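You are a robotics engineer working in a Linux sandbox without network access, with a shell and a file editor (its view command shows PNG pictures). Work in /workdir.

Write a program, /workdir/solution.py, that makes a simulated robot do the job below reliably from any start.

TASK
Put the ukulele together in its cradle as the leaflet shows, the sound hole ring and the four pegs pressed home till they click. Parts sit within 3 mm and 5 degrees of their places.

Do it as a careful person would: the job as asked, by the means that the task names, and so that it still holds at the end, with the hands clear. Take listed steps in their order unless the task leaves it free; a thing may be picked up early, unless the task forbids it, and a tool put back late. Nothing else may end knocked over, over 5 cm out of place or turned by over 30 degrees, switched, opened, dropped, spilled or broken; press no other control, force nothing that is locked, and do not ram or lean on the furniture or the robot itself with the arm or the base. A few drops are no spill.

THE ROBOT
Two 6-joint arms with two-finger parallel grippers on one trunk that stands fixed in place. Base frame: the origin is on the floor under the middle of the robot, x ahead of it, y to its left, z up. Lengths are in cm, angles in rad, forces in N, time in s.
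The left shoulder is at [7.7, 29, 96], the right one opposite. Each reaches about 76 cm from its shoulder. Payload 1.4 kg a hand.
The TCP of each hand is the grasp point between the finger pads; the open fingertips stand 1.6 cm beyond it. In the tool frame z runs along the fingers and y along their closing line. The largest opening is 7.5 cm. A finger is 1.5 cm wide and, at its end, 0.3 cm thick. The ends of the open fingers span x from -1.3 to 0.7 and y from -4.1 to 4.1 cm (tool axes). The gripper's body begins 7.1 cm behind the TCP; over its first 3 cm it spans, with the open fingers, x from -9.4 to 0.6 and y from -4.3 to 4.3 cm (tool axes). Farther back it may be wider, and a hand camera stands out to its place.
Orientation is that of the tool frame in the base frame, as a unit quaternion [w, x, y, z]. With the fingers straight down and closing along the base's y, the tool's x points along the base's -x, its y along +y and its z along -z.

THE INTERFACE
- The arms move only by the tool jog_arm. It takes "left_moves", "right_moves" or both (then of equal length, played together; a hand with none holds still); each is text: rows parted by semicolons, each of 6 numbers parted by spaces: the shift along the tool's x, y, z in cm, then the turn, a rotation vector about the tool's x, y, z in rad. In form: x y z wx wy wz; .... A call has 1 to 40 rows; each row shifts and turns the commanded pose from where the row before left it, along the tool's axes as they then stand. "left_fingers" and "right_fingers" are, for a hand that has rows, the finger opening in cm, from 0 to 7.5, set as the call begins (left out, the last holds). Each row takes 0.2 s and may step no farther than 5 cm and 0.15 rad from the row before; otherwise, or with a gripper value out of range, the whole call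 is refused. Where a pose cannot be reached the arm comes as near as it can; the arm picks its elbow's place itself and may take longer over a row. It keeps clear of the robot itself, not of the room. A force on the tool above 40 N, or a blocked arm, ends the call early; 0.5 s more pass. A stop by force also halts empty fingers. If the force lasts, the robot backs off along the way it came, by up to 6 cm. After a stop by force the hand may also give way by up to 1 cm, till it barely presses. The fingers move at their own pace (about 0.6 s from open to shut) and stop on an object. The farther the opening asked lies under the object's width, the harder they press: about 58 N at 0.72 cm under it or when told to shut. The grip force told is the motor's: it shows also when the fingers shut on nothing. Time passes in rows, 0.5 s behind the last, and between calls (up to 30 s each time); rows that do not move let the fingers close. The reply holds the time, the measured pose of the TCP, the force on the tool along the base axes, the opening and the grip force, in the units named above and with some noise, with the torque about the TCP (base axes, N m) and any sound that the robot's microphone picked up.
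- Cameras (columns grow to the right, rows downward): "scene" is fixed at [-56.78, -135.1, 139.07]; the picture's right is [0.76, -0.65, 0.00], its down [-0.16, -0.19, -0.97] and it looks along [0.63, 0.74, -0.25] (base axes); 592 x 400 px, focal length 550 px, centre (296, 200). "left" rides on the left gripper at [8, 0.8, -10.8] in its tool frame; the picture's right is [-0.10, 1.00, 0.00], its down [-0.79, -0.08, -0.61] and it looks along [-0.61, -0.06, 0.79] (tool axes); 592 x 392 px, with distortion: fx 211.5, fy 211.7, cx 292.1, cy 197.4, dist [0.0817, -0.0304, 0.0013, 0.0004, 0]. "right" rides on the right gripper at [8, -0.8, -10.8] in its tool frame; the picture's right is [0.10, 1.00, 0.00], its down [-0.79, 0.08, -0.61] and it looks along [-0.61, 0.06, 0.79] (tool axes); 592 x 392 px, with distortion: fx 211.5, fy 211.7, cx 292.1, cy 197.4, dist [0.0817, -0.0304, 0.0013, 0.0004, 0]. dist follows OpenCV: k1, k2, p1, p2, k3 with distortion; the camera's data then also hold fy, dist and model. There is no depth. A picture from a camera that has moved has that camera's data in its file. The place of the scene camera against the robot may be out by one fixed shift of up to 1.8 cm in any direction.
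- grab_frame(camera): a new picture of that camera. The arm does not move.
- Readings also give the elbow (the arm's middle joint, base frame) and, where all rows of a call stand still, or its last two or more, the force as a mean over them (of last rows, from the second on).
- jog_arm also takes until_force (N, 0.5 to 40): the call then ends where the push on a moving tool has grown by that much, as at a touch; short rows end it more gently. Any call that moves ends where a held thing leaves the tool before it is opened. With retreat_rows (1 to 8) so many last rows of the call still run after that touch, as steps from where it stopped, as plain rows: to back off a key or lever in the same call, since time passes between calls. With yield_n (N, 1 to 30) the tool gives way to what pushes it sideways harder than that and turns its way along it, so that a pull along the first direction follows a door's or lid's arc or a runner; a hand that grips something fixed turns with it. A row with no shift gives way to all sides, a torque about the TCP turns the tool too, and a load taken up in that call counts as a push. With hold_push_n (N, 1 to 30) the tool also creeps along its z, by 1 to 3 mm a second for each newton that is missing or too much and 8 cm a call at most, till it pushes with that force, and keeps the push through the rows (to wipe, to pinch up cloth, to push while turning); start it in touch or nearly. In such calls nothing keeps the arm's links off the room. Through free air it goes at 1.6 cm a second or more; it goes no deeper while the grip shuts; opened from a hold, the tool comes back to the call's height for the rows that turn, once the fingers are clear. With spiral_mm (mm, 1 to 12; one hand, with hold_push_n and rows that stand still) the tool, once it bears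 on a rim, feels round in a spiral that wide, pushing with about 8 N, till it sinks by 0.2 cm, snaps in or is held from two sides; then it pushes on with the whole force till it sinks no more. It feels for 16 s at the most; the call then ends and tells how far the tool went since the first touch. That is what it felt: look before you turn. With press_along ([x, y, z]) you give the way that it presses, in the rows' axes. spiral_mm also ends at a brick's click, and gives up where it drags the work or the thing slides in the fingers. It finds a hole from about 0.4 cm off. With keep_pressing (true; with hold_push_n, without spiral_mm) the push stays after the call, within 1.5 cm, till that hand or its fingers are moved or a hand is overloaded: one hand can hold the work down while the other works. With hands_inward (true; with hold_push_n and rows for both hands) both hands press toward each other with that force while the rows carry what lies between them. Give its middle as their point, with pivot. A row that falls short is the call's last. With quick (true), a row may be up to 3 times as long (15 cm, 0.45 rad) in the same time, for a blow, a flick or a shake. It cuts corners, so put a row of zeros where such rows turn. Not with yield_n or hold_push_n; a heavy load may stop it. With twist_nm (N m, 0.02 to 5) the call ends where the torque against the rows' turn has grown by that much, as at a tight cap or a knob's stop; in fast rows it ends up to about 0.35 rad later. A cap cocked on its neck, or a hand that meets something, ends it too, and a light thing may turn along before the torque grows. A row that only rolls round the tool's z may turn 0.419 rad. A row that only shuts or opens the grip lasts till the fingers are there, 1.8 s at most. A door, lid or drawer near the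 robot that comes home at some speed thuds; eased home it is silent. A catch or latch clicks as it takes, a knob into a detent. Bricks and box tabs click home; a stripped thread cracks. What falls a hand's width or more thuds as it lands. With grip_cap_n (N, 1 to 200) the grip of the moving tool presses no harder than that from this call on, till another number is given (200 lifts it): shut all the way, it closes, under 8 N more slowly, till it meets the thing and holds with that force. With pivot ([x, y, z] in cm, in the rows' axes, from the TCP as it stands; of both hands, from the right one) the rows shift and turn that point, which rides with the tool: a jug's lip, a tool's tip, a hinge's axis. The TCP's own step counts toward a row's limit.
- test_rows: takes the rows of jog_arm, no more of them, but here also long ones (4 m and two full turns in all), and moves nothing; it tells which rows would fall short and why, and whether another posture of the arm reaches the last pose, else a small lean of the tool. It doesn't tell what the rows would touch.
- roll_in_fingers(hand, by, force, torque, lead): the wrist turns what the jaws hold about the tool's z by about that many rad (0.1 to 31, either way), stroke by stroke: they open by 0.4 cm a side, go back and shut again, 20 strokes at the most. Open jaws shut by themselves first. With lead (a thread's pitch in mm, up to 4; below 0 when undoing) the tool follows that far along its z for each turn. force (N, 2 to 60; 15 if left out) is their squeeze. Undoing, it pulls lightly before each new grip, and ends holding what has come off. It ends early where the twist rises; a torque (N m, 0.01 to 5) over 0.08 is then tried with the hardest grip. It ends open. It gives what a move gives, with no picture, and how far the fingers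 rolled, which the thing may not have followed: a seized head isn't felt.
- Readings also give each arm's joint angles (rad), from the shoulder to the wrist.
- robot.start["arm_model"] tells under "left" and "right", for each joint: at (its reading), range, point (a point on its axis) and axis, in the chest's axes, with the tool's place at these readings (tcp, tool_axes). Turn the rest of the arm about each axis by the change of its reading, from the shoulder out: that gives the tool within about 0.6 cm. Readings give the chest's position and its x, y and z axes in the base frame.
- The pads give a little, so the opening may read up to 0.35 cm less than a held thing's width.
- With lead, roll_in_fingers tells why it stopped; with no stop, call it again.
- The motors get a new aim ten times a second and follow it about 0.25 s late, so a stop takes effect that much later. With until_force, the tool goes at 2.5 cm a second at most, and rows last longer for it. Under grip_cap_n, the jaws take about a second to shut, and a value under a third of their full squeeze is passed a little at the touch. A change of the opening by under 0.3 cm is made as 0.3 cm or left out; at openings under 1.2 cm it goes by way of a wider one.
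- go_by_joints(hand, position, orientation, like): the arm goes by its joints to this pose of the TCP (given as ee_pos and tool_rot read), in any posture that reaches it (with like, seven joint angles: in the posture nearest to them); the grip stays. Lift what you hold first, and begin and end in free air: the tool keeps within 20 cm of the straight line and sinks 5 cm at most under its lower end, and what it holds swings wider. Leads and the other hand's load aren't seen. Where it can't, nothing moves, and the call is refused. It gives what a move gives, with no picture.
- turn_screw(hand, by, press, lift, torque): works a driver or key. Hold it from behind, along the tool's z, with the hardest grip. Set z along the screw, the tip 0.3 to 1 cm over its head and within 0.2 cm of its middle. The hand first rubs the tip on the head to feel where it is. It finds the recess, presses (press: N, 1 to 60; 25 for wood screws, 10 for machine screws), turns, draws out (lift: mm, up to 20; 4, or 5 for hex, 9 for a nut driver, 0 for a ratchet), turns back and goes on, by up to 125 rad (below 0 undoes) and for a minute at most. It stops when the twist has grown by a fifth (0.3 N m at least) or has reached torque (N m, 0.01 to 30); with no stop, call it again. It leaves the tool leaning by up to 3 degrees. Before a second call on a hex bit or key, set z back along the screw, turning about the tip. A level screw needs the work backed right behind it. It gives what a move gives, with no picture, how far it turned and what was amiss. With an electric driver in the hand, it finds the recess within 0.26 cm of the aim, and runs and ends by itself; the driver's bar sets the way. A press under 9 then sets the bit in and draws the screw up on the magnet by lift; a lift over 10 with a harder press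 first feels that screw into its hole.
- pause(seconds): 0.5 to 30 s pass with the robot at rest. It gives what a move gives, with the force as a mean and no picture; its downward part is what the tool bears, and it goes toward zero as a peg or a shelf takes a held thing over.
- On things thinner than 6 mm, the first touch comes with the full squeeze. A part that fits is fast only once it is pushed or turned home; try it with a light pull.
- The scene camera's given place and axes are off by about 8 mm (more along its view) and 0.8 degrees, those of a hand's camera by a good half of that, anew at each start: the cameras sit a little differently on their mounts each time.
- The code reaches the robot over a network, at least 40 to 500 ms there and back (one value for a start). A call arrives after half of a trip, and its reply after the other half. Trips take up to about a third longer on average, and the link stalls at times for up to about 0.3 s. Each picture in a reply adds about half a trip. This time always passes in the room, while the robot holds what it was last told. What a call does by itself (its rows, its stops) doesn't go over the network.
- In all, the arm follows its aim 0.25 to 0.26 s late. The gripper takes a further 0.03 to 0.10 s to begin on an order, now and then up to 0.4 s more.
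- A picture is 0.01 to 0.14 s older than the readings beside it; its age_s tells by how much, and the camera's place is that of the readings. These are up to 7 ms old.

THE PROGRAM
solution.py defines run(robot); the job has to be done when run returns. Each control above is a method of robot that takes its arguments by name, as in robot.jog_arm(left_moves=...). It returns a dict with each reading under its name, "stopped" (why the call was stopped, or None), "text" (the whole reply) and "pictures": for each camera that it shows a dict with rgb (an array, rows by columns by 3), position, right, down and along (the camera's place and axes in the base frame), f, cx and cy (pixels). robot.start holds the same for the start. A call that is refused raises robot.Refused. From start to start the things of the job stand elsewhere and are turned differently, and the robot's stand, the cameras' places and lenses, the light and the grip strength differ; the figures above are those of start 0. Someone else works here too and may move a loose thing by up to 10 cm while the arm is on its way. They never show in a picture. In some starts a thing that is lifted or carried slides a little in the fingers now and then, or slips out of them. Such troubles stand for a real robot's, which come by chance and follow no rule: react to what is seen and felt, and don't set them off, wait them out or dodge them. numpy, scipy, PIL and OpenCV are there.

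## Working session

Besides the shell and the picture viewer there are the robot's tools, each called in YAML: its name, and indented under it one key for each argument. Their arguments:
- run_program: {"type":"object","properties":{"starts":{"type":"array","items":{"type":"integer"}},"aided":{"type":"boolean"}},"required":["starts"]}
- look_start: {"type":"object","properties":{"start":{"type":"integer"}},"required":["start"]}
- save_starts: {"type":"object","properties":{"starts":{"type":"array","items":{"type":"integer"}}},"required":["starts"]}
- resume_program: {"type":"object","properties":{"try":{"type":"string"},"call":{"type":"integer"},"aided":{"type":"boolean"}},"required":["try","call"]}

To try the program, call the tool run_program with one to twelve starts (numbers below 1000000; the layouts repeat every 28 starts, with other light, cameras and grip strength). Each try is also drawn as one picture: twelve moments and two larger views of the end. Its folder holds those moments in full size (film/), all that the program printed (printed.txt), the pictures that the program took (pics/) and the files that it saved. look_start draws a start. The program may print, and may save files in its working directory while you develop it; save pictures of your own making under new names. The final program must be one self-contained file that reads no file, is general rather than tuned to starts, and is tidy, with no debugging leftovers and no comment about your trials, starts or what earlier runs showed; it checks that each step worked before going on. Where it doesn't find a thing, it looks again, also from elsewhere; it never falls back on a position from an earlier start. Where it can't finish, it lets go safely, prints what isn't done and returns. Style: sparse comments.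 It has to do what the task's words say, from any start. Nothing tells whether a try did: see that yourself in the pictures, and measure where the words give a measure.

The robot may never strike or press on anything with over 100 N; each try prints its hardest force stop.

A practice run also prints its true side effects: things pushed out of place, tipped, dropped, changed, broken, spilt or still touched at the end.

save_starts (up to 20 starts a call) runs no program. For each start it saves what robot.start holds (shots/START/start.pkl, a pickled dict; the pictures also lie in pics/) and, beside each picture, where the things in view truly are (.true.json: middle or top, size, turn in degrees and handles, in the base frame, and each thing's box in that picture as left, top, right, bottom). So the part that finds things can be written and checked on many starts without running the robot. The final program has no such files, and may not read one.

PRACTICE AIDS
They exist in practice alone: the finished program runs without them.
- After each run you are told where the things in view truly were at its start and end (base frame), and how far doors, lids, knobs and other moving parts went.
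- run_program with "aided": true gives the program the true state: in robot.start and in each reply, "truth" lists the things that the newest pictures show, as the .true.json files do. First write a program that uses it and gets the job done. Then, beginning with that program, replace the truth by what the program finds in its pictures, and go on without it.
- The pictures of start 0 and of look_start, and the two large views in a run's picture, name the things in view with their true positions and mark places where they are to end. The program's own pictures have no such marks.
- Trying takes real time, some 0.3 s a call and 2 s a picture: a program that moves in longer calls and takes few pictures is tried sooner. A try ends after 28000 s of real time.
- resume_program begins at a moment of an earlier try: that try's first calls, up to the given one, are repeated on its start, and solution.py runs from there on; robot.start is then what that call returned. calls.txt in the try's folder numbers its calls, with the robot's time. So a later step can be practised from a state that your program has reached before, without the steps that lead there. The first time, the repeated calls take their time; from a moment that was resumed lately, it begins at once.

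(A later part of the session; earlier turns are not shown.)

run_program:
  starts: [45,69,56,37,51,54,43,38]
  aided: true

```text
start 45: the program ran to its end; ended at 2495 s after 1795 calls; force stops 0; side effects: none; picture: runs/051_start45/film.png
truly, at the start (base frame, cm): ukulele neck middle [36.8, -3.6, 76.2], turned 87.0 degrees; ukulele fretboard middle [40.0, 35.0, 76.0], turned -90.0 degrees; ebony string nut middle [54.5, 43.5, 76.2], turned -90.0 degrees; ukulele bridge middle [45.4, 7.2, 75.4], turned -101.0 degrees; sound hole ring middle [47.0, 43.5, 75.4], turned -90.0 degrees; friction peg middle [51.3, -25.0, 76.5], turned 0.0 degrees; friction peg middle [55.5, -25.0, 76.5], turned 0.0 degrees; friction peg middle [59.7, -25.0, 76.5], turned 0.0 degrees; friction peg middle [63.9, -25.0, 76.5], turned 0.0 degrees; ukulele body middle [58.0, 23.0, 78.0], turned -90.0 degrees; ukulele work board middle [51.5, 9.0, 76.9], turned -90.0 degrees; green patch plug middle [60.5, -43.6, 74.7], turned -90.0 degrees; yellow patch plug middle [60.5, -39.4, 74.7], turned -90.0 degrees; green patch plug middle [60.5, -47.8, 74.7], turned -90.0 degrees; yellow patch plug middle [60.5, -35.2, 74.7], turned -90.0 degrees
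truly, at the end (base frame, cm): ukulele neck middle [50.8, -3.8, 78.7], turned -93.0 degrees; ukulele fretboard middle [51.2, 3.1, 80.8], turned -93.0 degrees; ebony string nut middle [50.7, -7.6, 80.8], turned -93.0 degrees; ukulele bridge middle [52.5, 27.5, 81.0], turned -93.0 degrees; bridge saddle middle [52.5, 27.0, 81.4], turned 87.0 degrees; sound hole ring middle [52.1, 18.9, 80.3], turned -62.0 degrees; friction peg middle [48.8, -10.5, 79.6], turned -93.0 degrees; friction peg middle [48.6, -14.7, 79.6], turned -93.0 degrees; friction peg middle [52.0, -12.8, 79.6], turned 87.0 degrees; friction peg middle [54.6, -17.1, 79.3], turned 90.0 degrees; yellow patch plug middle [60.5, -35.2, 74.7], turned -90.0 degrees; yellow patch plug middle [60.5, -39.4, 74.7], turned -90.0 degrees; yellow pedal lead middle [71.4, -37.3, 74.3]; green patch plug middle [60.5, -43.6, 74.7], turned -90.0 degrees; ukulele work board middle [44.8, 9.0, 76.9], turned -94.0 degrees; green pedal lead middle [71.4, -45.7, 74.3]
Held up at 1155 s: the ring does not go in
Held up at 1565 s: the saddle is not where it was
Held up at 2185 s: a pose is out of reach of the right arm
Held up at 2207 s: the right arm was stopped: out of reach
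Held up at 2212 s: the right arm was stopped: out of reach
Held up at 2223 s: the right arm was stopped: out of reach
Checking the work so far, since the right arm was stopped: out of reach
Held up at 2229 s: the right arm was stopped: out of reach
Held up at 2235 s: the right arm was stopped: out of reach
Held up at 2299 s: a pose is out of reach of the right arm
Held up at 2339 s: a pose is out of reach of the right arm
Held up at 2350 s: a pose is out of reach of the right arm
Held up at 2361 s: a pose is out of reach of the right arm
Checking the work so far, since a pose is out of reach of the right arm
Held up at 2375 s: the right arm was stopped: out of reach
Held up at 2444 s: a pose is out of reach of the right arm

start 69: the program ran to its end; ended at 1920 s after 1172 calls; force stops 0; side effects: none; picture: runs/051_start69/film.png
truly, at the start (base frame, cm): ukulele neck middle [40.6, -7.2, 76.2], turned -27.0 degrees; ukulele fretboard middle [30.0, 35.0, 76.0], turned -90.0 degrees; ebony string nut middle [44.5, 43.5, 76.2], turned -90.0 degrees; ukulele bridge middle [26.7, 18.5, 75.4], turned 11.0 degrees; bridge saddle middle [49.8, 41.2, 75.4], turned 61.0 degrees; sound hole ring middle [37.7, 41.2, 75.4], turned 74.0 degrees; friction peg middle [41.3, -25.0, 76.5], turned 0.0 degrees; friction peg middle [45.5, -25.0, 76.5], turned 0.0 degrees; friction peg middle [49.7, -25.0, 76.5], turned 0.0 degrees; friction peg middle [53.9, -25.0, 76.5], turned 0.0 degrees; ukulele body middle [48.0, 23.0, 78.0], turned -90.0 degrees; ukulele work board middle [41.5, 9.0, 76.9], turned -90.0 degrees; green patch plug middle [50.5, -43.6, 74.7], turned -90.0 degrees; yellow patch plug middle [50.5, -39.4, 74.7], turned -90.0 degrees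; green patch plug middle [50.5, -47.8, 74.7], turned -90.0 degrees; yellow patch plug middle [50.5, -35.2, 74.7], turned -90.0 degrees
truly, at the end (base frame, cm): ukulele neck middle [46.1, -3.5, 78.7], turned -92.0 degrees; ukulele fretboard middle [46.4, 3.3, 80.8], turned -92.0 degrees; ebony string nut middle [45.9, -7.4, 80.8], turned -93.0 degrees; ukulele bridge middle [47.3, 27.8, 81.0], turned -92.0 degrees; bridge saddle middle [47.3, 27.3, 81.4], turned 88.0 degrees; sound hole ring middle [47.0, 19.1, 80.3], turned -70.0 degrees; friction peg middle [44.1, -10.3, 79.6], turned -92.0 degrees; friction peg middle [44.0, -14.5, 79.5], turned -92.0 degrees; friction peg middle [47.4, -12.5, 79.6], turned 88.0 degrees; friction peg middle [47.2, -16.7, 79.6], turned 87.0 degrees; ukulele body middle [47.1, 22.6, 78.0], turned -92.0 degrees; green patch plug middle [50.5, -43.6, 74.7], turned -90.0 degrees; yellow patch plug middle [50.5, -39.4, 74.7], turned -90.0 degrees; green patch plug middle [50.5, -47.8, 74.7], turned -90.0 degrees; yellow patch plug middle [50.5, -35.2, 74.7], turned -90.0 degrees; blue patch plug middle [50.5, 53.2, 74.7], turned -90.0 degrees
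The ukulele is put together.

start 56: the program ran to its end; ended at 2110 s after 1206 calls; force stops 0; side effects: none; picture: runs/051_start56/film.png
truly, at the start (base frame, cm): ukulele neck middle [40.1, -21.1, 75.7], turned -84.0 degrees; ukulele fretboard middle [45.0, 25.0, 76.0], turned -90.0 degrees; ebony string nut middle [59.5, 33.5, 76.2], turned -90.0 degrees; ukulele bridge middle [44.6, 10.2, 75.4], turned -71.0 degrees; bridge saddle middle [69.3, 28.1, 75.4], turned 99.0 degrees; sound hole ring middle [52.5, 31.2, 75.4], turned -17.0 degrees; friction peg middle [56.3, -35.0, 76.5], turned 0.0 degrees; friction peg middle [60.5, -35.0, 76.5], turned 0.0 degrees; friction peg middle [64.7, -35.0, 76.5], turned 0.0 degrees; friction peg middle [68.9, -35.0, 76.5], turned 0.0 degrees
truly, at the end (base frame, cm): ukulele neck middle [63.0, -15.1, 78.7], turned -92.0 degrees; ukulele fretboard middle [63.3, -8.3, 80.8], turned -92.0 degrees; ebony string nut middle [62.9, -19.0, 80.8], turned -92.0 degrees; ukulele bridge middle [64.1, 16.2, 81.0], turned -92.0 degrees; bridge saddle middle [64.0, 15.6, 81.4], turned 88.0 degrees; sound hole ring middle [63.8, 7.5, 80.3], turned -159.0 degrees; friction peg middle [61.1, -21.9, 79.6], turned -92.0 degrees; friction peg middle [61.0, -26.1, 79.6], turned -92.0 degrees; friction peg middle [64.4, -24.1, 79.6], turned 88.0 degrees; friction peg middle [64.2, -28.3, 79.6], turned 88.0 degrees
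The ukulele is put together.

start 37: the program ran to its end; ended at 1946 s after 1279 calls; force stops 0; side effects: none; picture: runs/051_start37/film.png
truly, at the start (base frame, cm): ukulele neck middle [41.5, -9.2, 77.2], turned -90.0 degrees; ukulele fretboard middle [40.0, 35.0, 76.0], turned -90.0 degrees; ebony string nut middle [54.5, 43.5, 76.2], turned -90.0 degrees; ukulele bridge middle [35.1, 14.9, 75.3], turned 125.0 degrees; bridge saddle middle [58.6, 47.5, 75.4], turned 146.0 degrees; sound hole ring middle [47.0, 43.5, 75.4], turned -90.0 degrees; friction peg middle [51.3, -25.0, 76.5], turned 0.0 degrees; friction peg middle [55.5, -25.0, 76.5], turned 0.0 degrees; friction peg middle [59.7, -25.0, 76.5], turned 0.0 degrees; friction peg middle [63.9, -25.0, 76.5], turned 0.0 degrees; ukulele work board middle [51.5, 9.0, 76.9], turned -90.0 degrees; ukulele body middle [58.0, 23.0, 78.0], turned -90.0 degrees; green patch plug middle [60.5, -43.6, 74.7], turned -90.0 degrees; yellow patch plug middle [60.5, -39.4, 74.7], turned -90.0 degrees; green patch plug middle [60.5, -47.8, 74.7], turned -90.0 degrees; yellow patch plug middle [60.5, -35.2, 74.7], turned -90.0 degrees
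truly, at the end (base frame, cm): ukulele neck middle [58.1, -4.1, 78.7], turned -91.0 degrees; ukulele fretboard middle [58.2, 2.9, 80.8], turned -91.0 degrees; ebony string nut middle [58.2, -7.9, 80.7], turned 89.0 degrees; ukulele bridge middle [58.5, 27.4, 81.0], turned -91.0 degrees; bridge saddle middle [58.6, 26.8, 81.4], turned 90.0 degrees; sound hole ring middle [58.5, 18.7, 80.3], turned -52.0 degrees; friction peg middle [56.4, -10.9, 79.5], turned -91.0 degrees; friction peg middle [56.3, -15.1, 79.5], turned -91.0 degrees; friction peg middle [59.6, -13.0, 79.6], turned 89.0 degrees; friction peg middle [59.6, -17.2, 79.6], turned 89.0 degrees
truly, parts that move: teal box left front ear turns from 90 (shut) to 0 (open) degrees: -0 at the start, -0 to -0 on the way, -0 at the end; teal box left side turns from 90 (shut) to 0 (open) degrees: 0 at the start, 0 to 0 on the way, 0 at the end; teal box inner wall turns from 90 (shut) to 0 (open) degrees: 0 at the start, 0 to 0 on the way, 0 at the end; teal box front wall turns from 90 (shut) to 0 (open) degrees: -0 at the start, -0 to -0 on the way, -0 at the end
Held up at 511 s: the nut is not where it was
Held up at 537 s: the nut is not where it was
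Held up at 1929 s: the neck stays askew
The ukulele is put together.

start 51: the program ran to its end; ended at 1947 s after 1476 calls; force stops 0; side effects: none; picture: runs/051_start51/film.png
truly, at the start (base frame, cm): ukulele neck middle [41.3, -39.2, 76.3], turned -90.0 degrees; ukulele fretboard middle [40.0, 15.0, 76.0], turned -90.0 degrees; ebony string nut middle [54.5, 23.5, 76.2], turned -90.0 degrees; ukulele bridge middle [43.2, 1.2, 75.4], turned -89.0 degrees; sound hole ring middle [47.0, 23.5, 75.4], turned -90.0 degrees; friction peg middle [51.3, -45.0, 76.5], turned 0.0 degrees; friction peg middle [55.5, -45.0, 76.5], turned 0.0 degrees; friction peg middle [59.7, -45.0, 76.5], turned 0.0 degrees; friction peg middle [63.9, -45.0, 76.5], turned 0.0 degrees; red patch plug middle [60.5, 41.6, 74.7], turned -90.0 degrees; blue patch plug middle [60.5, 37.4, 74.7], turned -90.0 degrees; red patch plug middle [60.5, 45.8, 74.7], turned -90.0 degrees; blue patch plug middle [60.5, 33.2, 74.7], turned -90.0 degrees
truly, at the end (base frame, cm): ukulele neck middle [57.8, -24.9, 78.7], turned -91.0 degrees; ukulele fretboard middle [58.0, -18.0, 80.8], turned -91.0 degrees; ukulele bridge middle [58.4, 6.5, 81.0], turned -91.0 degrees; bridge saddle middle [58.4, 6.0, 81.4], turned -91.0 degrees; sound hole ring middle [58.3, -2.2, 80.3], turned -168.0 degrees
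truly, parts that move: teal box left front ear turns from 90 (shut) to 0 (open) degrees: -0 at the start, -0 to -0 on the way, -0 at the end; teal box inner wall turns from 90 (shut) to 0 (open) degrees: 0 at the start, 0 to 0 on the way, 0 at the end; teal box front wall turns from 90 (shut) to 0 (open) degrees: -0 at the start, -0 to -0 on the way, -0 at the end
Held up at 378 s: a pose is out of reach of the left arm
The ukulele is put together.

start 54: the program ran to its end; ended at 1409 s after 1065 calls; force stops 0; side effects: none; picture: runs/051_start54/film.png
truly, at the start (base frame, cm): ukulele neck middle [41.5, -19.2, 77.2], turned -90.0 degrees; ukulele fretboard middle [40.0, 25.0, 76.0], turned -90.0 degrees; ebony string nut middle [54.5, 33.5, 76.2], turned -90.0 degrees; ukulele bridge middle [49.0, -12.6, 75.4], turned 165.0 degrees; bridge saddle middle [69.1, 27.2, 74.5], turned 1.0 degrees; sound hole ring middle [58.2, 39.3, 75.4], turned -48.0 degrees; friction peg middle [51.3, -35.0, 76.5], turned 0.0 degrees; friction peg middle [55.5, -35.0, 76.5], turned 0.0 degrees; friction peg middle [59.7, -35.0, 76.5], turned 0.0 degrees; friction peg middle [63.9, -35.0, 76.5], turned 0.0 degrees; ukulele body middle [58.0, 13.0, 78.0], turned -90.0 degrees; ukulele work board middle [51.5, -1.0, 76.9], turned -90.0 degrees; yellow patch plug middle [60.5, -49.4, 74.7], turned -90.0 degrees; yellow patch plug middle [60.5, -45.2, 74.7], turned -90.0 degrees; green patch plug middle [60.5, -53.6, 74.7], turned -90.0 degrees; green patch plug middle [60.5, -57.8, 74.7], turned -90.0 degrees
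truly, at the end (base frame, cm): ukulele neck middle [58.1, -14.6, 78.7], turned -91.0 degrees; ukulele fretboard middle [58.2, -7.8, 80.8], turned -91.0 degrees; ebony string nut middle [58.0, -18.5, 80.8], turned -92.0 degrees; ukulele bridge middle [58.6, 16.7, 81.0], turned -91.0 degrees; bridge saddle middle [58.6, 16.2, 81.4], turned -91.0 degrees; sound hole ring middle [58.5, 8.0, 80.3], turned -148.0 degrees; friction peg middle [56.3, -21.4, 79.6], turned -91.0 degrees; friction peg middle [56.2, -25.6, 79.6], turned -91.0 degrees; friction peg middle [59.6, -23.6, 79.6], turned 89.0 degrees
Held up at 707 s: the saddle is not where it was
Held up at 732 s: the saddle is not where it was
The ukulele is put together.

start 43: the program ran to its end; ended at 1755 s after 1146 calls; force stops 0; side effects: none; picture: runs/051_start43/film.png
truly, at the start (base frame, cm): ukulele neck middle [37.9, -37.9, 75.8], turned -109.0 degrees; ukulele fretboard middle [40.0, 25.0, 76.0], turned -90.0 degrees; ebony string nut middle [54.5, 33.5, 76.2], turned -90.0 degrees; ukulele bridge middle [54.1, -17.2, 75.4], turned -108.0 degrees; bridge saddle middle [65.7, 36.2, 75.4], turned -65.0 degrees; sound hole ring middle [49.9, 38.8, 75.4], turned 173.0 degrees; friction peg middle [51.3, -35.0, 76.5], turned 0.0 degrees; friction peg middle [55.5, -35.0, 76.5], turned 0.0 degrees; friction peg middle [59.7, -35.0, 76.5], turned 0.0 degrees; friction peg middle [63.9, -35.0, 76.5], turned 0.0 degrees; blue patch plug middle [60.5, 43.2, 74.7], turned -90.0 degrees; blue patch plug middle [60.5, 47.4, 74.7], turned -90.0 degrees; red patch plug middle [60.5, 51.6, 74.7], turned -90.0 degrees; red patch plug middle [60.5, 55.8, 74.7], turned -90.0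 degrees
truly, at the end (base frame, cm): ukulele neck middle [58.3, -14.3, 78.7], turned -92.0 degrees; ukulele fretboard middle [58.5, -7.4, 80.8], turned -91.0 degrees; ebony string nut middle [58.3, -18.2, 80.8], turned 89.0 degrees; ukulele bridge middle [59.0, 17.1, 81.0], turned -91.0 degrees; bridge saddle middle [59.0, 16.6, 81.4], turned -91.0 degrees; sound hole ring middle [58.9, 8.4, 80.3], turned 83.0 degrees; friction peg middle [56.4, -21.1, 79.6], turned -92.0 degrees; friction peg middle [56.3, -25.3, 79.6], turned -92.0 degrees; friction peg middle [59.7, -23.3, 79.6], turned 88.0 degrees; friction peg middle [59.6, -27.5, 79.6], turned 88.0 degrees
Held up at 672 s: a pose is out of reach of the left arm
The ukulele is put together.

start 38: the program ran to its end; ended at 1783 s after 1338 calls; force stops 0; side effects: none; picture: runs/051_start38/film.png
truly, at the start (base frame, cm): ukulele neck middle [46.5, -19.2, 77.2], turned -90.0 degrees; ukulele fretboard middle [45.0, 25.0, 76.0], turned -90.0 degrees; ebony string nut middle [59.5, 33.5, 76.2], turned -90.0 degrees; ukulele bridge middle [43.9, 5.3, 75.4], turned 67.0 degrees; bridge saddle middle [67.0, 33.5, 76.2], turned -90.0 degrees; sound hole ring middle [52.8, 36.9, 75.4], turned 7.0 degrees; friction peg middle [56.3, -35.0, 76.5], turned 0.0 degrees; friction peg middle [60.5, -35.0, 76.5], turned 0.0 degrees; friction peg middle [64.7, -35.0, 76.5], turned 0.0 degrees; friction peg middle [68.9, -35.0, 76.5], turned 0.0 degrees
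truly, at the end (base frame, cm): ukulele neck middle [63.5, -15.3, 78.7], turned -90.0 degrees; ukulele fretboard middle [63.6, -8.4, 80.8], turned -90.0 degrees; ebony string nut middle [63.6, -19.2, 80.8], turned -91.0 degrees; ukulele bridge middle [63.7, 16.0, 81.0], turned -90.0 degrees; bridge saddle middle [63.6, 15.5, 81.4], turned -90.0 degrees; sound hole ring middle [63.6, 7.3, 80.3], turned -174.0 degrees; friction peg middle [61.8, -22.2, 79.6], turned -90.0 degrees; friction peg middle [61.8, -26.4, 79.6], turned -90.0 degrees; friction peg middle [65.1, -24.3, 79.6], turned 90.0 degrees; friction peg middle [65.1, -28.5, 79.6], turned 90.0 degrees
The ukulele is put together.
```

```bash
cd /workdir/runs; grep -n 'HAUL\|ROUTE\|TROUBLE\|SQUEEZE\|PEG \|RELEASED\|insert peg' 051_start45/log.txt | cut -c1-200 | sed -n '1,8p;/ROUTE peg/,$p' | tail -62; grep -h 'PEG True' 051_start51/log.txt 051_start54/log.txt | cut -c1-200
```

```text
147:HAUL spare (np.float64(-2.0), np.float64(-7.5)) 0.10
150:ROUTE neck 3.39 left lean/tilt [7.50 0.00] [ 0.00 -2.31  0.37] [-12.97 -12.80   1.37] True
306:RELEASED neck True T[50.4, -3.8, 78.7] y-94.0 t0 T[52.3, 22.4, 78.0] y-94.0 t0
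1397:ROUTE peg 0.07 right lean/tilt [-15.00   0.00] [-6.61  0.00  1.30] [ -6.66 -47.87   1.63] True
1457:insert peg 0 0 2.86 0.05 [-0.00  0.04 -0.08] [-2.86  0.11 -0.07  1.13] T[46.1, -10.3, 79.6] y-94.0 t90 T[52.3, 22.3, 78.0] y-93.0 t0
1458:RELEASED peg False T[46.1, -10.3, 79.3] y-94.0 t96 T[52.3, 22.3, 78.0] y-93.0 t0
1461:SQUEEZE 0.49 right [ -1.00 -22.50   0.00] 6.70
1467:SQUEEZE at [-2.99  0.02 -0.16  6.43] T[46.1, -10.3, 79.3] y-94.0 t96 T[52.3, 22.3, 78.0] y-93.0 t0
1487:PEG True T[48.7, -10.5, 79.4] y-93.0 t92 T[52.3, 22.3, 78.0] y-93.0 t0
1488:RELEASED peg True T[48.7, -10.5, 79.5] y-94.0 t91 T[52.3, 22.3, 78.0] y-93.0 t0
1490:ROUTE peg 0.00 right lean/tilt [0.00 0.00] [-6.43  0.00  1.20] [ -2.44 -47.92   1.69] True
1550:insert peg 0 0 3.00 0.27 [ 0.00  0.00 -0.13] [-2.99  0.05 -0.00  2.13] T[45.8, -14.6, 79.5] y-94.0 t89
1551:RELEASED peg False T[45.8, -14.6, 79.3] y-94.0 t96 T[52.3, 22.3, 78.0] y-93.0 t0
1554:SQUEEZE 0.38 right [ -1.00 -22.50   0.00] 6.70
1560:SQUEEZE at [-3.05  0.08 -0.35  5.64] T[45.8, -14.6, 79.3] y-94.0 t96
1581:PEG True T[48.6, -14.7, 79.5] y-93.0 t91
1582:RELEASED peg True T[48.6, -14.7, 79.5] y-93.0 t90
1584:ROUTE peg 0.40 right lean/tilt [-22.50   0.00] [-5.89  0.00  1.32] [  1.75 -47.94   1.68] True
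1641:insert peg 0 0 3.01 0.05 [-0.00  0.01 -0.03] [-3.01 -0.12 -0.08  1.95] T[54.1, -13.0, 79.4] y87.0 t92
1642:RELEASED peg False T[54.2, -13.0, 79.3] y87.0 t95
1645:SQUEEZE 0.54 right [-1.00 30.00  0.00] 6.70
1651:SQUEEZE at [-3.04 -0.10 -0.13  6.33] T[54.2, -13.0, 79.3] y87.0 t95
1674:PEG True T[47.9, -14.7, 79.6] y-94.0 t89
1675:RELEASED peg True T[47.9, -14.7, 79.6] y-94.0 t90
1677:ROUTE peg 0.19 right lean/tilt [-15.00   0.00] [-5.99  0.00  1.30] [  5.95 -47.98   1.67] True
1733:insert peg 0 0 3.18 0.03 [-0.00 -0.01 -0.00] [-3.18 -0.03  0.13  2.27] T[53.4, -17.3, 79.7] y85.0 t88
1756:RELEASED peg False T[53.1, -17.3, 79.2] y85.0 t96
1759:SQUEEZE 1.04 right [  1.00 -30.00  -0.30] 6.70
1765:SQUEEZE at [-3.16 -0.03 -0.30  7.67] T[53.1, -17.3, 79.2] y85.0 t96
1767:TROUBLE fill a pose is out of reach of the right arm
1768:SQUEEZE 0.48 right [-1.00 15.00  0.00] 6.70
1774:SQUEEZE at [-3.18  0.00 -0.21  7.14] T[53.1, -17.3, 79.2] y85.0 t96
1779:TROUBLE fill the right arm was stopped: out of reach
1781:TROUBLE fill the right arm was stopped: out of reach
1782:SQUEEZE 1.03 right [-1.00 22.50  0.30] 6.70
1788:SQUEEZE at [-3.20  0.05 -0.18  6.48] T[53.7, -17.4, 79.2] y85.0 t96
1792:TROUBLE fill the right arm was stopped: out of reach
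1794:TROUBLE recover the right arm was stopped: out of reach
1798:TROUBLE inspect the right arm was stopped: out of reach
1844:SQUEEZE 2.95 right [-1.00 22.50  0.30] 6.70
1851:SQUEEZE at [-2.98  0.13 -0.03  4.49] T[54.7, -17.3, 79.3] y85.0 t95
1853:TROUBLE fill a pose is out of reach of the right arm
1854:ROUTE peg 0.32 right lean/tilt [-22.50   0.00] [-5.89  0.00  1.32] [  5.19 -39.33   4.13] True
1870:RELEASED peg False T[54.6, -17.1, 79.3] y89.0 t95
1873:SQUEEZE 1.92 right [-1.00 22.50  0.30] 6.70
1879:SQUEEZE at [-2.96 -0.04 -0.05  5.21] T[54.6, -17.1, 79.3] y89.0 t95
1881:TROUBLE fill a pose is out of reach of the right arm
1882:SQUEEZE 3.29 right [-1.00 22.50  0.30] 6.70
1888:SQUEEZE at [-2.96 -0.03 -0.11  5.66] T[54.6, -17.1, 79.3] y89.0 t95
1890:TROUBLE fill a pose is out of reach of the right arm
1891:SQUEEZE 3.77 right [-1.00 22.50  0.30] 6.70
1897:SQUEEZE at [-2.96 -0.03 -0.10  5.71] T[54.6, -17.1, 79.3] y89.0 t95
1899:TROUBLE fill a pose is out of reach of the right arm
1903:TROUBLE inspect the right arm was stopped: out of reach
1959:SQUEEZE 2.03 right [-1.00 22.50  0.30] 6.70
1966:SQUEEZE at [-2.97 -0.00 -0.08  5.87] T[54.6, -17.1, 79.3] y89.0 t95
1968:TROUBLE fill a pose is out of reach of the right arm
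1969:ROUTE peg 0.32 right lean/tilt [-22.50   0.00] [-5.89  0.00  1.32] [  5.11 -39.32   4.18] True
1995:RELEASED peg False T[54.6, -17.1, 79.3] y90.0 t95
1998:SQUEEZE 2.62 right [-1.00 22.50  0.30] 6.70
2004:SQUEEZE at [-2.95 -0.07 -0.01  5.75] T[54.6, -17.1, 79.3] y90.0 t95
2006:TROUBLE fill a pose is out of reach of the right arm
PEG True T[43.5, -30.8, 79.5] y-94.0 t91 T[47.8, 1.9, 78.0] y-95.0 t0
PEG True T[43.2, -35.0, 79.5] y-94.0 t92
PEG True T[42.5, -35.0, 79.6] y-96.0 t89
PEG True T[42.4, -35.0, 79.6] y-96.0 t89
PEG True T[42.2, -20.7, 79.5] y-94.0 t91 T[46.2, 12.0, 78.0] y-94.0 t0
PEG True T[42.1, -24.9, 79.5] y-94.0 t91
PEG True T[41.9, -24.9, 79.6] y-94.0 t89 T[46.1, 12.1, 78.0] y-94.0 t0
PEG True T[41.6, -24.9, 79.5] y-95.0 t89
```

```bash
cd /workdir/dev; sed -n '/    def thread/,/    def squeeze_peg/p' src/i_hands.py | grep -v '#DEV';  sed -n '/    def press_down/,$p' src/i_hands.py | grep -v '#DEV'
```

```text
    def thread(self, fit):
        """Finds the hole with the peg's tip. Where the tip meets the head, that tells how far it is from the camera."""
        arm, part, seat = fit.arm, fit.part, fit.seat
        self.look(arm, part, self.neck)
        for y, z in POKES:
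            fit.hover(1.5, tolerance=.1, tries=4)
            self.look(arm, part, self.neck)
            fit.hover(1.3, y * Y + z * Z, .07)
            arm.exit = -(seat.entry + 1) * seat.way
            fit.advance(seat.entry - 2.2, y * Y + z * Z, patience=.6, most=1.6)
            stopped = fit.left()
            arm.relax()
            recoil = fit.left() - stopped
            self.look(arm, part, self.neck)
            if fit.left() < THREADED and seat.holds(self.placed(arm)):
                return
            ray, short = unit(part.T[:3, 3] - arm.mount[:3, 3]), fit.left() - recoil - seat.entry
            if ray @ part.T[:3, 0] > .5 and abs(short) < .8:
                part.T = moved(part.T, (short - np.clip(short, -.25, .12)) * ray / (ray @ part.T[:3, 0]))
            fit.back_out(1.5)
        raise Trouble('the peg does not go in')

    def start_peg(self, fit, started):
        """Brings the held peg to where it begins to bind; from any deeper it would spring out when let go.
        If it sticks before that, its tip circles in the hole."""
        arm, part, seat = fit.arm, fit.part, fit.seat
        if not started:
            self.travel(arm, fit.goal(seat.entry + 2))
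            self.thread(fit)
        arm.exit = None
        for sway in (0, 1.5, 2.5, 3.5):
            if abs(fit.left() - BINDING) < .14 or fit.left() < BINDING - .5:
                return
            if sway and fit.left() > BINDING:
                arm.line(fit.goal(fit.left(), fit.off() * Y))
                arm.press(fit.goal(1.8, fit.off() * Y), apply(part.T, -6.3 * X), seat.way, 2.6, 0, .5, sway * DEG)
                arm.relax()
                self.look(arm, part, self.neck)
            arm.settle(fit.goal(BINDING, fit.off() * Y), fit.probes, 0 * Z, .08, 4)
            self.look(arm, part, self.neck)

    def plan_squeeze(self, part, seat, span):
        holds = list(itertools.product((1, -1), np.arange(-45, 46, 7.5), (0, .3, -.3)))
        span = min(span, 6.7)
        poses, tilted = (np.array([seat.T @ vice(*hold, span, *sizes) for hold in holds]) for sizes in ((0, span + .8), (.8, 7.5, 1.25)))
        space, options = self.space(part), []
        for arm in self.arms:
            cost = strain(arm, [poses, moved(poses, 1.3 * Z)], [(space, poses, span + .8)])
            cost += 12 * np.maximum(.15 - leeway(arm.joints(tilted)), 0)
            cost += [((abs(lean) - 20) / 30) ** 2 + 2 * abs(aside) for _, lean, aside in holds] + self.random.uniform(0, .3, len(holds))
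            options.append((cost.min(), arm, holds[cost.argmin()]))
        cost, arm, hold = min(options, key=lambda option: option[0])
        if np.isinf(cost):
            raise Trouble('the peg cannot be pressed home')
        return arm, hold

    def squeeze_peg(self, part, seat):
    def press_down(self, part, seat):
        spot, opening, limit = PRESSES[part.name]
        self.arms[0].heard = self.arms[1].heard = ''
        arm, T = self.touch(lambda: apply(part.T, spot), opening)
        flush = part is self.neck and (apply(arm.T, TIP) - apply(seat.T, spot))[2] < .2
        if not flush and not arm.clicked():
            arm.press(T, TIP, -Z, limit, 3)
        self.withdraw(arm, 5)
        seat.felt = arm.clicked() if seat.kind == 'ring' else flush
        return arm

    def pinch(self, parts, chosen, shift=(0, 0, 0), room=GAP):
        """Grips one of some fitted parts where it sits, by the easiest of the chosen grasps, shifted in the part's axes."""
        grasps, options = GRASPS[parts[0].name], []
        for part, arm in itertools.product(parts, self.arms):
            cost = grasps.cost[chosen] + strain_lying(arm, grasps, chosen, part.T, self.space(part))
            options.append((cost.min(), arm, part, chosen[cost.argmin()]))
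        cost, arm, part, k = min(options, key=lambda option: option[0])
        if np.isinf(cost):
            raise Trouble('the %s cannot be reached' % part.name)
        tool = lambda: part.T @ moved(grasps.T[k], shift)
        self.travel(arm, backed(tool(), 3), opening_for(grasps.width[k], room))
        self.look(arm, self.neck)
        if not self.take_hold(arm, tool(), grasps.width[k], part.name):
            raise Trouble('the %s was missed' % part.name)
        return arm, part

    def centre_nut(self, nut, seat):
        """Pinches the nut together with the neck, which makes their sides flush."""
        nut.move_to(seat.T)
        seat.carrier.riders.append(nut)
        try:
            arm, _ = self.pinch([nut], np.flatnonzero((GRASPS['nut'].up[:, 2] > .6) & (GRASPS['nut'].width > 3)), (0, .35, -.55), 1.9)
        finally:
            seat.carrier.riders.remove(nut)
        self.leave(arm)
        return arm

    def haul(self, shifts):
        """Slides the board along x with both hands, each by its own shift. The world frame goes with the board."""
        space, holds = self.space(), {}
        for arm in self.arms:
            cost, *holds[arm] = plan_haul(arm, shifts, space)
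            if np.isinf(cost):
                raise Trouble('the board cannot be held')
        for arm in self.arms:
            self.park(arm)
        for arm, (_, T, width) in holds.items():
            self.travel(arm, backed(T, 3), opening_for(width), alone=False)
            self.look(arm)
            if not self.take_hold(arm, T, width, 'board'):
                raise Trouble('the board was missed')
        ends = lambda: np.array([apply(arm.T, TIP) for arm in self.arms]) * (1, 1, 0)
        before, way = ends(), np.sign(sum(shifts)) * X
        whole = {arm: max(shift * way[0], 0) for arm, (shift, _, _) in holds.items()}
        pushes = {arm: arm.pushes(moved(arm.T, whole[arm] * way), TIP, way, 1.2, rise=.4 * (way[0] < 0), swivels=True) for arm in holds}
        left = dict(whole)
        try:
            for arm in self.arms * 40:
                if left[arm] > max(0, (left[arm.partner] - 2) * whole[arm] / (whole[arm.partner] + .1) - .5):
                    force, left[arm] = next(pushes[arm])
                    if force > 20:
                        break
        finally:
            for arm in self.arms:
                arm.relax()
            self.rebase(undoing(before, ends()))
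        for arm in self.arms:
            self.leave(arm)
        for arm in self.arms:
            self.look(arm)

    def rebase(self, M):
        for arm in self.arms:
            arm.errors = arm.rebased(M)
            arm.unlearn()
        self.table.T, self.views = M @ self.table.T, []
        for part in self.standing():
            if part.floor() == TABLE_Z:
                part.T = M @ part.T
                part.loosen(.5, 2)
            elif part.points[:, 2].min() < -.4:
                self.lose(part)
```

```bash
cd /workdir/dev; ls; wc -l src/*; grep -n "def " src/j_job.py | head -100
```

```text
__pycache__
_all.py
b_shapes_0.bak
ba.py
build.py
cfg.txt
common.py
crop.py
e1.py
e2.py
ed.py
fing.py
fitfing.py
fitpar.py
kin1.py
l.sh
layouts.py
lg.sh
m.jpg
m.png
m2.png
mont.py
ortho.py
ov
pts.py
rep.py
rows.pkl
run_a.py
run_c.py
run_fing.py
run_parts.py
run_rep.py
run_survey.py
s.sh
src
src_036
src_037
src_039
src_040
src_041
src_042
src_044
src_045
src_046
src_047
src_048
src_051
src_ctx6
surv.py
sv.pkl
t1.py
t10.py
t11.py
t12.py
t13.py
t14.py
t15.py
t16.py
t17.py
t18.py
t19.py
t2.py
t20.py
t21.py
t22.py
t23.py
t24.py
t25.py
t26.py
t27.py
t28.py
t29.py
t3.py
t4.py
t5.py
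t6.py
t7.py
t8.py
t9.py
tab.py
views.pkl
views2.pkl
viz.py
x1.py
xlib.py
    79 src/a_base.py
   270 src/b_shapes.py
   193 src/c_vision.py
   303 src/d_arm.py
   128 src/e_find.py
   200 src/f_parts.py
   248 src/g_space.py
   309 src/h_scene.py
   524 src/i_hands.py
   302 src/j_job.py
  2556 total
10:    def __init__(self, robot):
14:    def survey(self):
27:    def need(self, part):
31:    def move(self, part, seat, later=None):
69:    def clear_away(self, in_the_way, later):
77:    def after_haul(self, shifts):
84:    def bring_near(self):
103:    def clear_neck_rest(self):
107:    def work_on(self, part, seat):
122:    def fill(self, seat):
146:    def confirm(self, part, seat):
182:    def suits(view, things, nut, T):
190:    def inspect(self):
198:    def askew(self):
204:    def straighten(self):
217:    def put_back(self):
224:    def recover(self):
249:    def attempt(self, step, *arguments, tries=8):
263:    def assemble(self):
282:    def finish(self):
288:    def rest(self):
294:def run(robot):
```

```bash
cd /workdir/dev; cat src/j_job.py
```

```text
# ---------------------------------------------------------------- the job

CLICKING = ('ring', 'peg')
PATIENCE = 4500  # s after which no further round is begun
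LEANING_NUT = pose((0, .02, .24)) @ turned_about(.55 * Z, rot(-23 * DEG * X))


SKIP = [] #DEV
class Job(Hands):
    def __init__(self, robot):
        super().__init__(robot)
        self.located, self.hauls = set(), 0

    def survey(self):
        for arm in self.arms:
            if arm not in self.located:
                self.station(arm.partner, *PARK)
                self.locate(arm)
                self.located.add(arm)
        for place in (0, -47, 0), (1, 21, 0):
            self.glance(place)
        for part in self.parts:
            if not part.found:
                self.find(part, 6 if part.name == 'saddle' else 14)
                log('FOUND', part.name, part.found, part.place) #DEV

    def need(self, part):
        if not part.found and not self.find(part):
            raise Trouble('the %s was not found' % part.name)

    def move(self, part, seat, later=None):
        """Picks a part up and brings it to a better spot, or into its seat; then it returns the arm."""
        route = plan(self.arms, part, seat, self.space(part), later)
        if np.isinf(route.cost):
            part.put_off += 1
            slides = part.name in (*STRIPS, 'ring', 'bridge') and part.points[:, 2].min() < .3 and apply(inv(self.table.T), part.place)[0] > -12
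            way = slides and (part.handled or part.put_off > 1) and plan_drag(self.arms, part, self.space(part))
            if way:
                return self.drag(part, *way)
            part.loosen(.5, 5)
            self.look_at(part.place, part)
            if part.name in THIN and not part.handled and part.put_off % 3 == 0:  # it may be something else that looks like the part
                part.not_at.append(part.place)
                self.lose(part)
            raise Trouble('the %s cannot be taken' % part.name)
        arm, G = route.arm, GRASPS[part.name].T[route.grasp] #DEV
        log('ROUTE', part.name, route.cost, arm.name, 'lean/tilt', np.arcsin(G[2, :2]) / DEG, G[:3, 3], part.place, isinstance(route.target, tuple) or route.target[:3, 3]) #DEV
        arm, started = route.arm, part.name == 'peg' and seat.holds(part)
        turn = seat.turn_of(part.T)
        self.pick(arm, part, route.grasp, seat if started else None)
        if not started:
            self.lift(arm)
            if not isinstance(route.target, tuple):
                self.put_down(arm, route.target)
                part.tried = []
                return None
            turn = route.target[1]
        fit, arm.heard = Fit(arm, seat, turn), ''
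        if part.name == 'peg':
            self.start_peg(fit, started)
        else:
            self.insert(fit)
        seat.felt = arm.clicked() if part.name in CLICKING else part is self.neck and fit.left() < .15
        self.leave(arm)
        if part.name == 'peg':
            part.T, part.tried = seat.hanging(part), []
        return self.centre_nut(part, seat) if part.name == 'nut' else arm

    def clear_away(self, in_the_way, later):
        for part in self.parts:
            for _ in range(3):
                if part.last_seen is not None:
                    self.need(part)
                if part.found and not part.seat and in_the_way(part):
                    self.move(part, next(seat for seat in self.seats if seat.kind == part.name), later)

    def after_haul(self, shifts):
        """The arms as they would stand to the board if it were slid by two shifts."""
        ends, later = np.outer(HAND_LINES, Y), [copy.copy(arm) for arm in self.arms]
        for arm in later:
            arm.errors = arm.rebased(undoing(ends, ends + np.outer(shifts, X)))
        return later

    def bring_near(self):
        """Draws the board to where the hands reach the whole neck from above, and the right one can squeeze the last peg."""
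        holds = itertools.product((1, -1), range(-30, 31, 15))
        poses = np.array([self.seats[0].T @ self.seats[-1].local @ vice(*hold, 0, 7, 1.1, 7.5, 1.25) for hold in holds])
        spare = lambda arms: leeway(arms[1].joints(poses)).max()
        if spare(self.arms) > .06 or self.hauls > 3:
            return
        for right in np.arange(-1, -22, -.5):  # any farther, and the board could tip over the table's edge
            shifts = np.clip(right + 5.5, -14, 0), right
            if spare(self.after_haul(shifts)) > .14:
                break
        overhung = lambda part: part.place[0] < -21.5 or (part.points < (-22, 99, -.3)).all(1).any()
        self.clear_away(overhung, self.after_haul(shifts))
        self.hauls += 1
        self.haul(shifts)
        log('HAUL spare', shifts, spare(self.arms)) #DEV
        if spare(self.arms) < .06:
            raise Trouble('the board is still far off')

    def clear_neck_rest(self):
        under = lambda part: part is not self.neck and (abs(part.points[:, :2] - (0, -27)) < (2.8, 15)).all(1).any()
        self.clear_away(under, self.arms)

    def work_on(self, part, seat):
        """Presses or centres a part that has started into its seat, a few times at most; else moves it."""
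        self.need(part)
        started = seat.holds(part) and (seat.kind != 'peg' or seat.misfit(part)[0] > -SPANNED)
        seat.presses = seat.presses + 1 if started and seat.presses < dict(neck=np.inf, peg=4).get(seat.kind, 2) else 0
        if seat.kind == 'peg' and seat.holds(part):
            part.T = seat.hanging(part)
        if not seat.presses:
            return self.move(part, seat)
        if seat.kind == 'peg':
            return self.squeeze_peg(part, seat)
        if seat.kind == 'nut' and abs(seat.misfit(part)[0]) > HOME['nut'][0]:
            return self.centre_nut(part, seat)
        return self.press_down(part, seat)

    def fill(self, seat):
        loose = [part for part in self.parts if part.name == seat.kind and not part.seat]
        for part in loose:
            if not part.found and part.last_seen is not None and norm(part.last_seen - seat.T[:3, 3]) < 12:
                self.find(part, 5)
        for _ in range(6):
            part = min(loose, key=lambda part: (not (part.found and seat.holds(part)), part.put_off, not part.found, part.place[0]))
            if not seat.felt:
                arm = self.work_on(part, seat)
                if not arm:
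                    continue
            log('RELEASED', part.name, seat.felt, truth(part)) #DEV
            if seat.felt or seat.kind in HOME and self.confirm(part, seat):
                part.seat, seat.part, seat.presses, part.found, part.tried = seat, part, 0, True, []
                if part is self.neck:
                    self.look(arm, part)
                else:
                    part.move_to(seat.T)
                    seat.carrier.riders.append(part)
                return
            if seat.kind not in HOME:
                self.look(arm, part, *[self.neck] * (seat.carrier is self.neck))
        raise Trouble('the %s is not home' % seat.kind)

    def confirm(self, part, seat):
        """Whether a part is home, by a picture from above and one from the side, and two more in case of doubt."""
        riders, focus = seat.carrier.riders, [self.neck] * (seat.carrier is self.neck)
        for _ in range(2):
            part.move_to(seat.T)
            part.flat, part.cov, seen, leaning = False, part.doubt(.3, 8), True, 0
            for along in (None, unit(X - .45 * Z)):
                seat.carrier.riders, part.mute = riders + [part] * (part not in riders), True
                try:
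                    view = self.look_at(part.place, *focus, nearest=13, along=along)
                finally:
                    seat.carrier.riders, part.mute = riders, False
                things = self.fixtures + self.standing() + hand_things(view.opening)
                if part.name == 'nut' and along is None:
                    shifts = (0, .7, -.7, 1.4, -1.4)
                    part.T = seat.T @ pose(max(shifts, key=lambda x: self.suits(view, things, part, seat.T @ pose(x * X)) - .1 * abs(x)) * X)
                share = view.fit(things, [part], (6, 3, 2), part.group(), 2)[part][0]
                there = presence(view, things, part)[0]
                log('CONFIRM', part.name, share, there, unit(part.place - (view.T @ view.mount)[:3, 3]), norm(part.place - (view.T @ view.mount)[:3, 3]), seat.misfit(part), gap(seat.T, part.T)[3:] / DEG, truth(part)) #DEV
                snap(view, things) #DEV
                seen = seen and (share > .4 and there > .68 if part.name == 'nut' else share > .5 and there > .4)
                if part.name == 'nut':
                    leaning += self.suits(view, things, part, seat.T @ LEANING_NUT) - self.suits(view, things, part, seat.T)
                    log('CONFIRM lean', leaning) #DEV
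            if seen and part.name == 'nut' and leaning > -.2 and seat.misfit(part)[1] > -.4:
                part.T = seat.T @ pose(seat.misfit(part)[0] * X) @ LEANING_NUT
            if seen and seat.holds(part, HOME):
                part.move_to(seat.T)
                return True
            if seen and seat.holds(part) and not part.seat:
                return False
        if not seen:
            self.lose(part)
        return False

    @staticmethod
    def suits(view, things, nut, T):
        """How well a picture suits the nut in a pose, wherever along its groove."""
        before, nut.T = poses_of([nut]), T
        nut.cov = nut.doubt((.25, .05, .05), (1.5, .5, 1), False)
        score = view.fit(things, [nut], (4, 2, 2), [nut], 1.5)[nut][0] + 2 * presence(view, things, nut)[0]
        restore(before)
        return score

    def inspect(self):
        """Looks at the parts that only lie in their seats, and takes any that has moved as loose again."""
        for seat in self.seats[1:]:
            if seat.part and seat.kind not in CLICKING and not self.confirm(seat.part, seat):
                for part in seat.part.group():
                    part.seat.carrier.riders.remove(part)
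                    part.seat.part, part.seat = None, None

    def askew(self):
        """The angle between the neck and the body."""
        self.look_at((0, -14, TOP), self.body, self.neck, nearest=27)
        log('ASKEW', gap(self.seats[0].T, self.neck.T) * (1, 1, 1, 57, 57, 57), gap(np.eye(4), self.body.T) * (1, 1, 1, 57, 57, 57), truth(self.neck)) #DEV
        return gap(self.seats[0].T, self.neck.T)[5]

    def straighten(self):
        """The joint has play: swings the head by a peg till the neck is in line with the body."""
        for _ in range(5):
            angle = self.askew()
            if abs(angle) < .3 * DEG:
                return
            arm, part = self.pinch([seat.part for seat in self.seats[6:8]], np.flatnonzero(GRASPS['peg'].final))
            shift = angle * (part.place[1] - self.neck.T[1, 3]) * X
            arm.advance(moved(arm.T, shift), FINGERTIPS, unit(shift), 0, .2, patience=2)
            self.neck.move_to(self.neck.T @ pose(turn=rot(-angle * Z)))
            self.leave(arm)
        raise Trouble('the neck stays askew')

    def put_back(self):
        for _ in range(3):
            shifts = [apply(self.table.T, (0, y, 0))[0] for y in HAND_LINES]
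            if max(shifts) < 2.5:
                return
            self.haul(np.maximum(shifts, 0))

    def recover(self):
        """Gets both hands clear and empty."""
        for arm in self.arms:
            part = arm.held
            if part:
                arm.grip(0)
            if part and arm.opening < .08 and not (part.name == 'saddle' and part.found):
                self.lose(part)
                part.T, part.riding, arm.held = arm.T @ part.T, False, None
            stays = arm.held and (part is self.neck or part.name == 'peg' and arm.exit is None)
            if stays and any(seat.holds(self.placed(arm)) for seat in self.seats if seat.kind == part.name):
                self.leave(arm)
            if not arm.held and arm.exit is not None:
                arm.relax()
                arm.grip(min(arm.opening + 1, 7.5))
            self.withdraw(arm)
        for arm in self.arms:
            if arm.held:
                self.lay_aside(arm)
            if arm.mismatches > 1:
                self.park(arm.partner)
                self.park(arm)
                arm.unlearn()
                self.locate(arm)

    def attempt(self, step, *arguments, tries=8):
        for k in range(tries):
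            try:
                if k:
                    self.recover()
                step(*arguments)
                checkpoint(self) #DEV
                return
            except (Trouble, self.robot.Refused) as trouble:
                log('TROUBLE', step.__name__, trouble) #DEV
                print('Held up at %d s: %s' % (max(arm.time for arm in self.arms), trouble))
                reason = trouble
        raise Trouble(reason)

    def assemble(self):
        self.attempt(self.survey)
        self.attempt(self.bring_near)
        if not self.neck.seat:
            self.attempt(self.clear_neck_rest)
        for _ in range(8):
            try:
                for seat in self.seats:
                    if seat.kind in SKIP: continue #DEV
                    if not seat.part:
                        self.attempt(self.fill, seat, tries=4)
                self.attempt(self.straighten)
            except Trouble as trouble:
                print('Checking the work so far, since', trouble)
                self.attempt(self.recover)
            self.attempt(self.inspect)
            if all(seat.part for seat in self.seats) or max(arm.time for arm in self.arms) > PATIENCE:
                return

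    def finish(self):
        self.recover()
        self.put_back()
        if all(seat.part for seat in self.seats):
            self.straighten()

    def rest(self):
        self.recover()
        for arm in self.arms:
            self.park(arm)


def run(robot):
    job = Job(robot)
    for phase in (job.assemble, lambda: job.attempt(job.finish), lambda: job.attempt(job.rest, tries=3)):
        try:
            phase()
        except Trouble as trouble:
            print('Gave up:', trouble)
    missing = [seat.kind for seat in job.seats if not seat.part]
    print('Not fitted: ' + ', '.join(missing) if missing else 'The ukulele is put together.')
```

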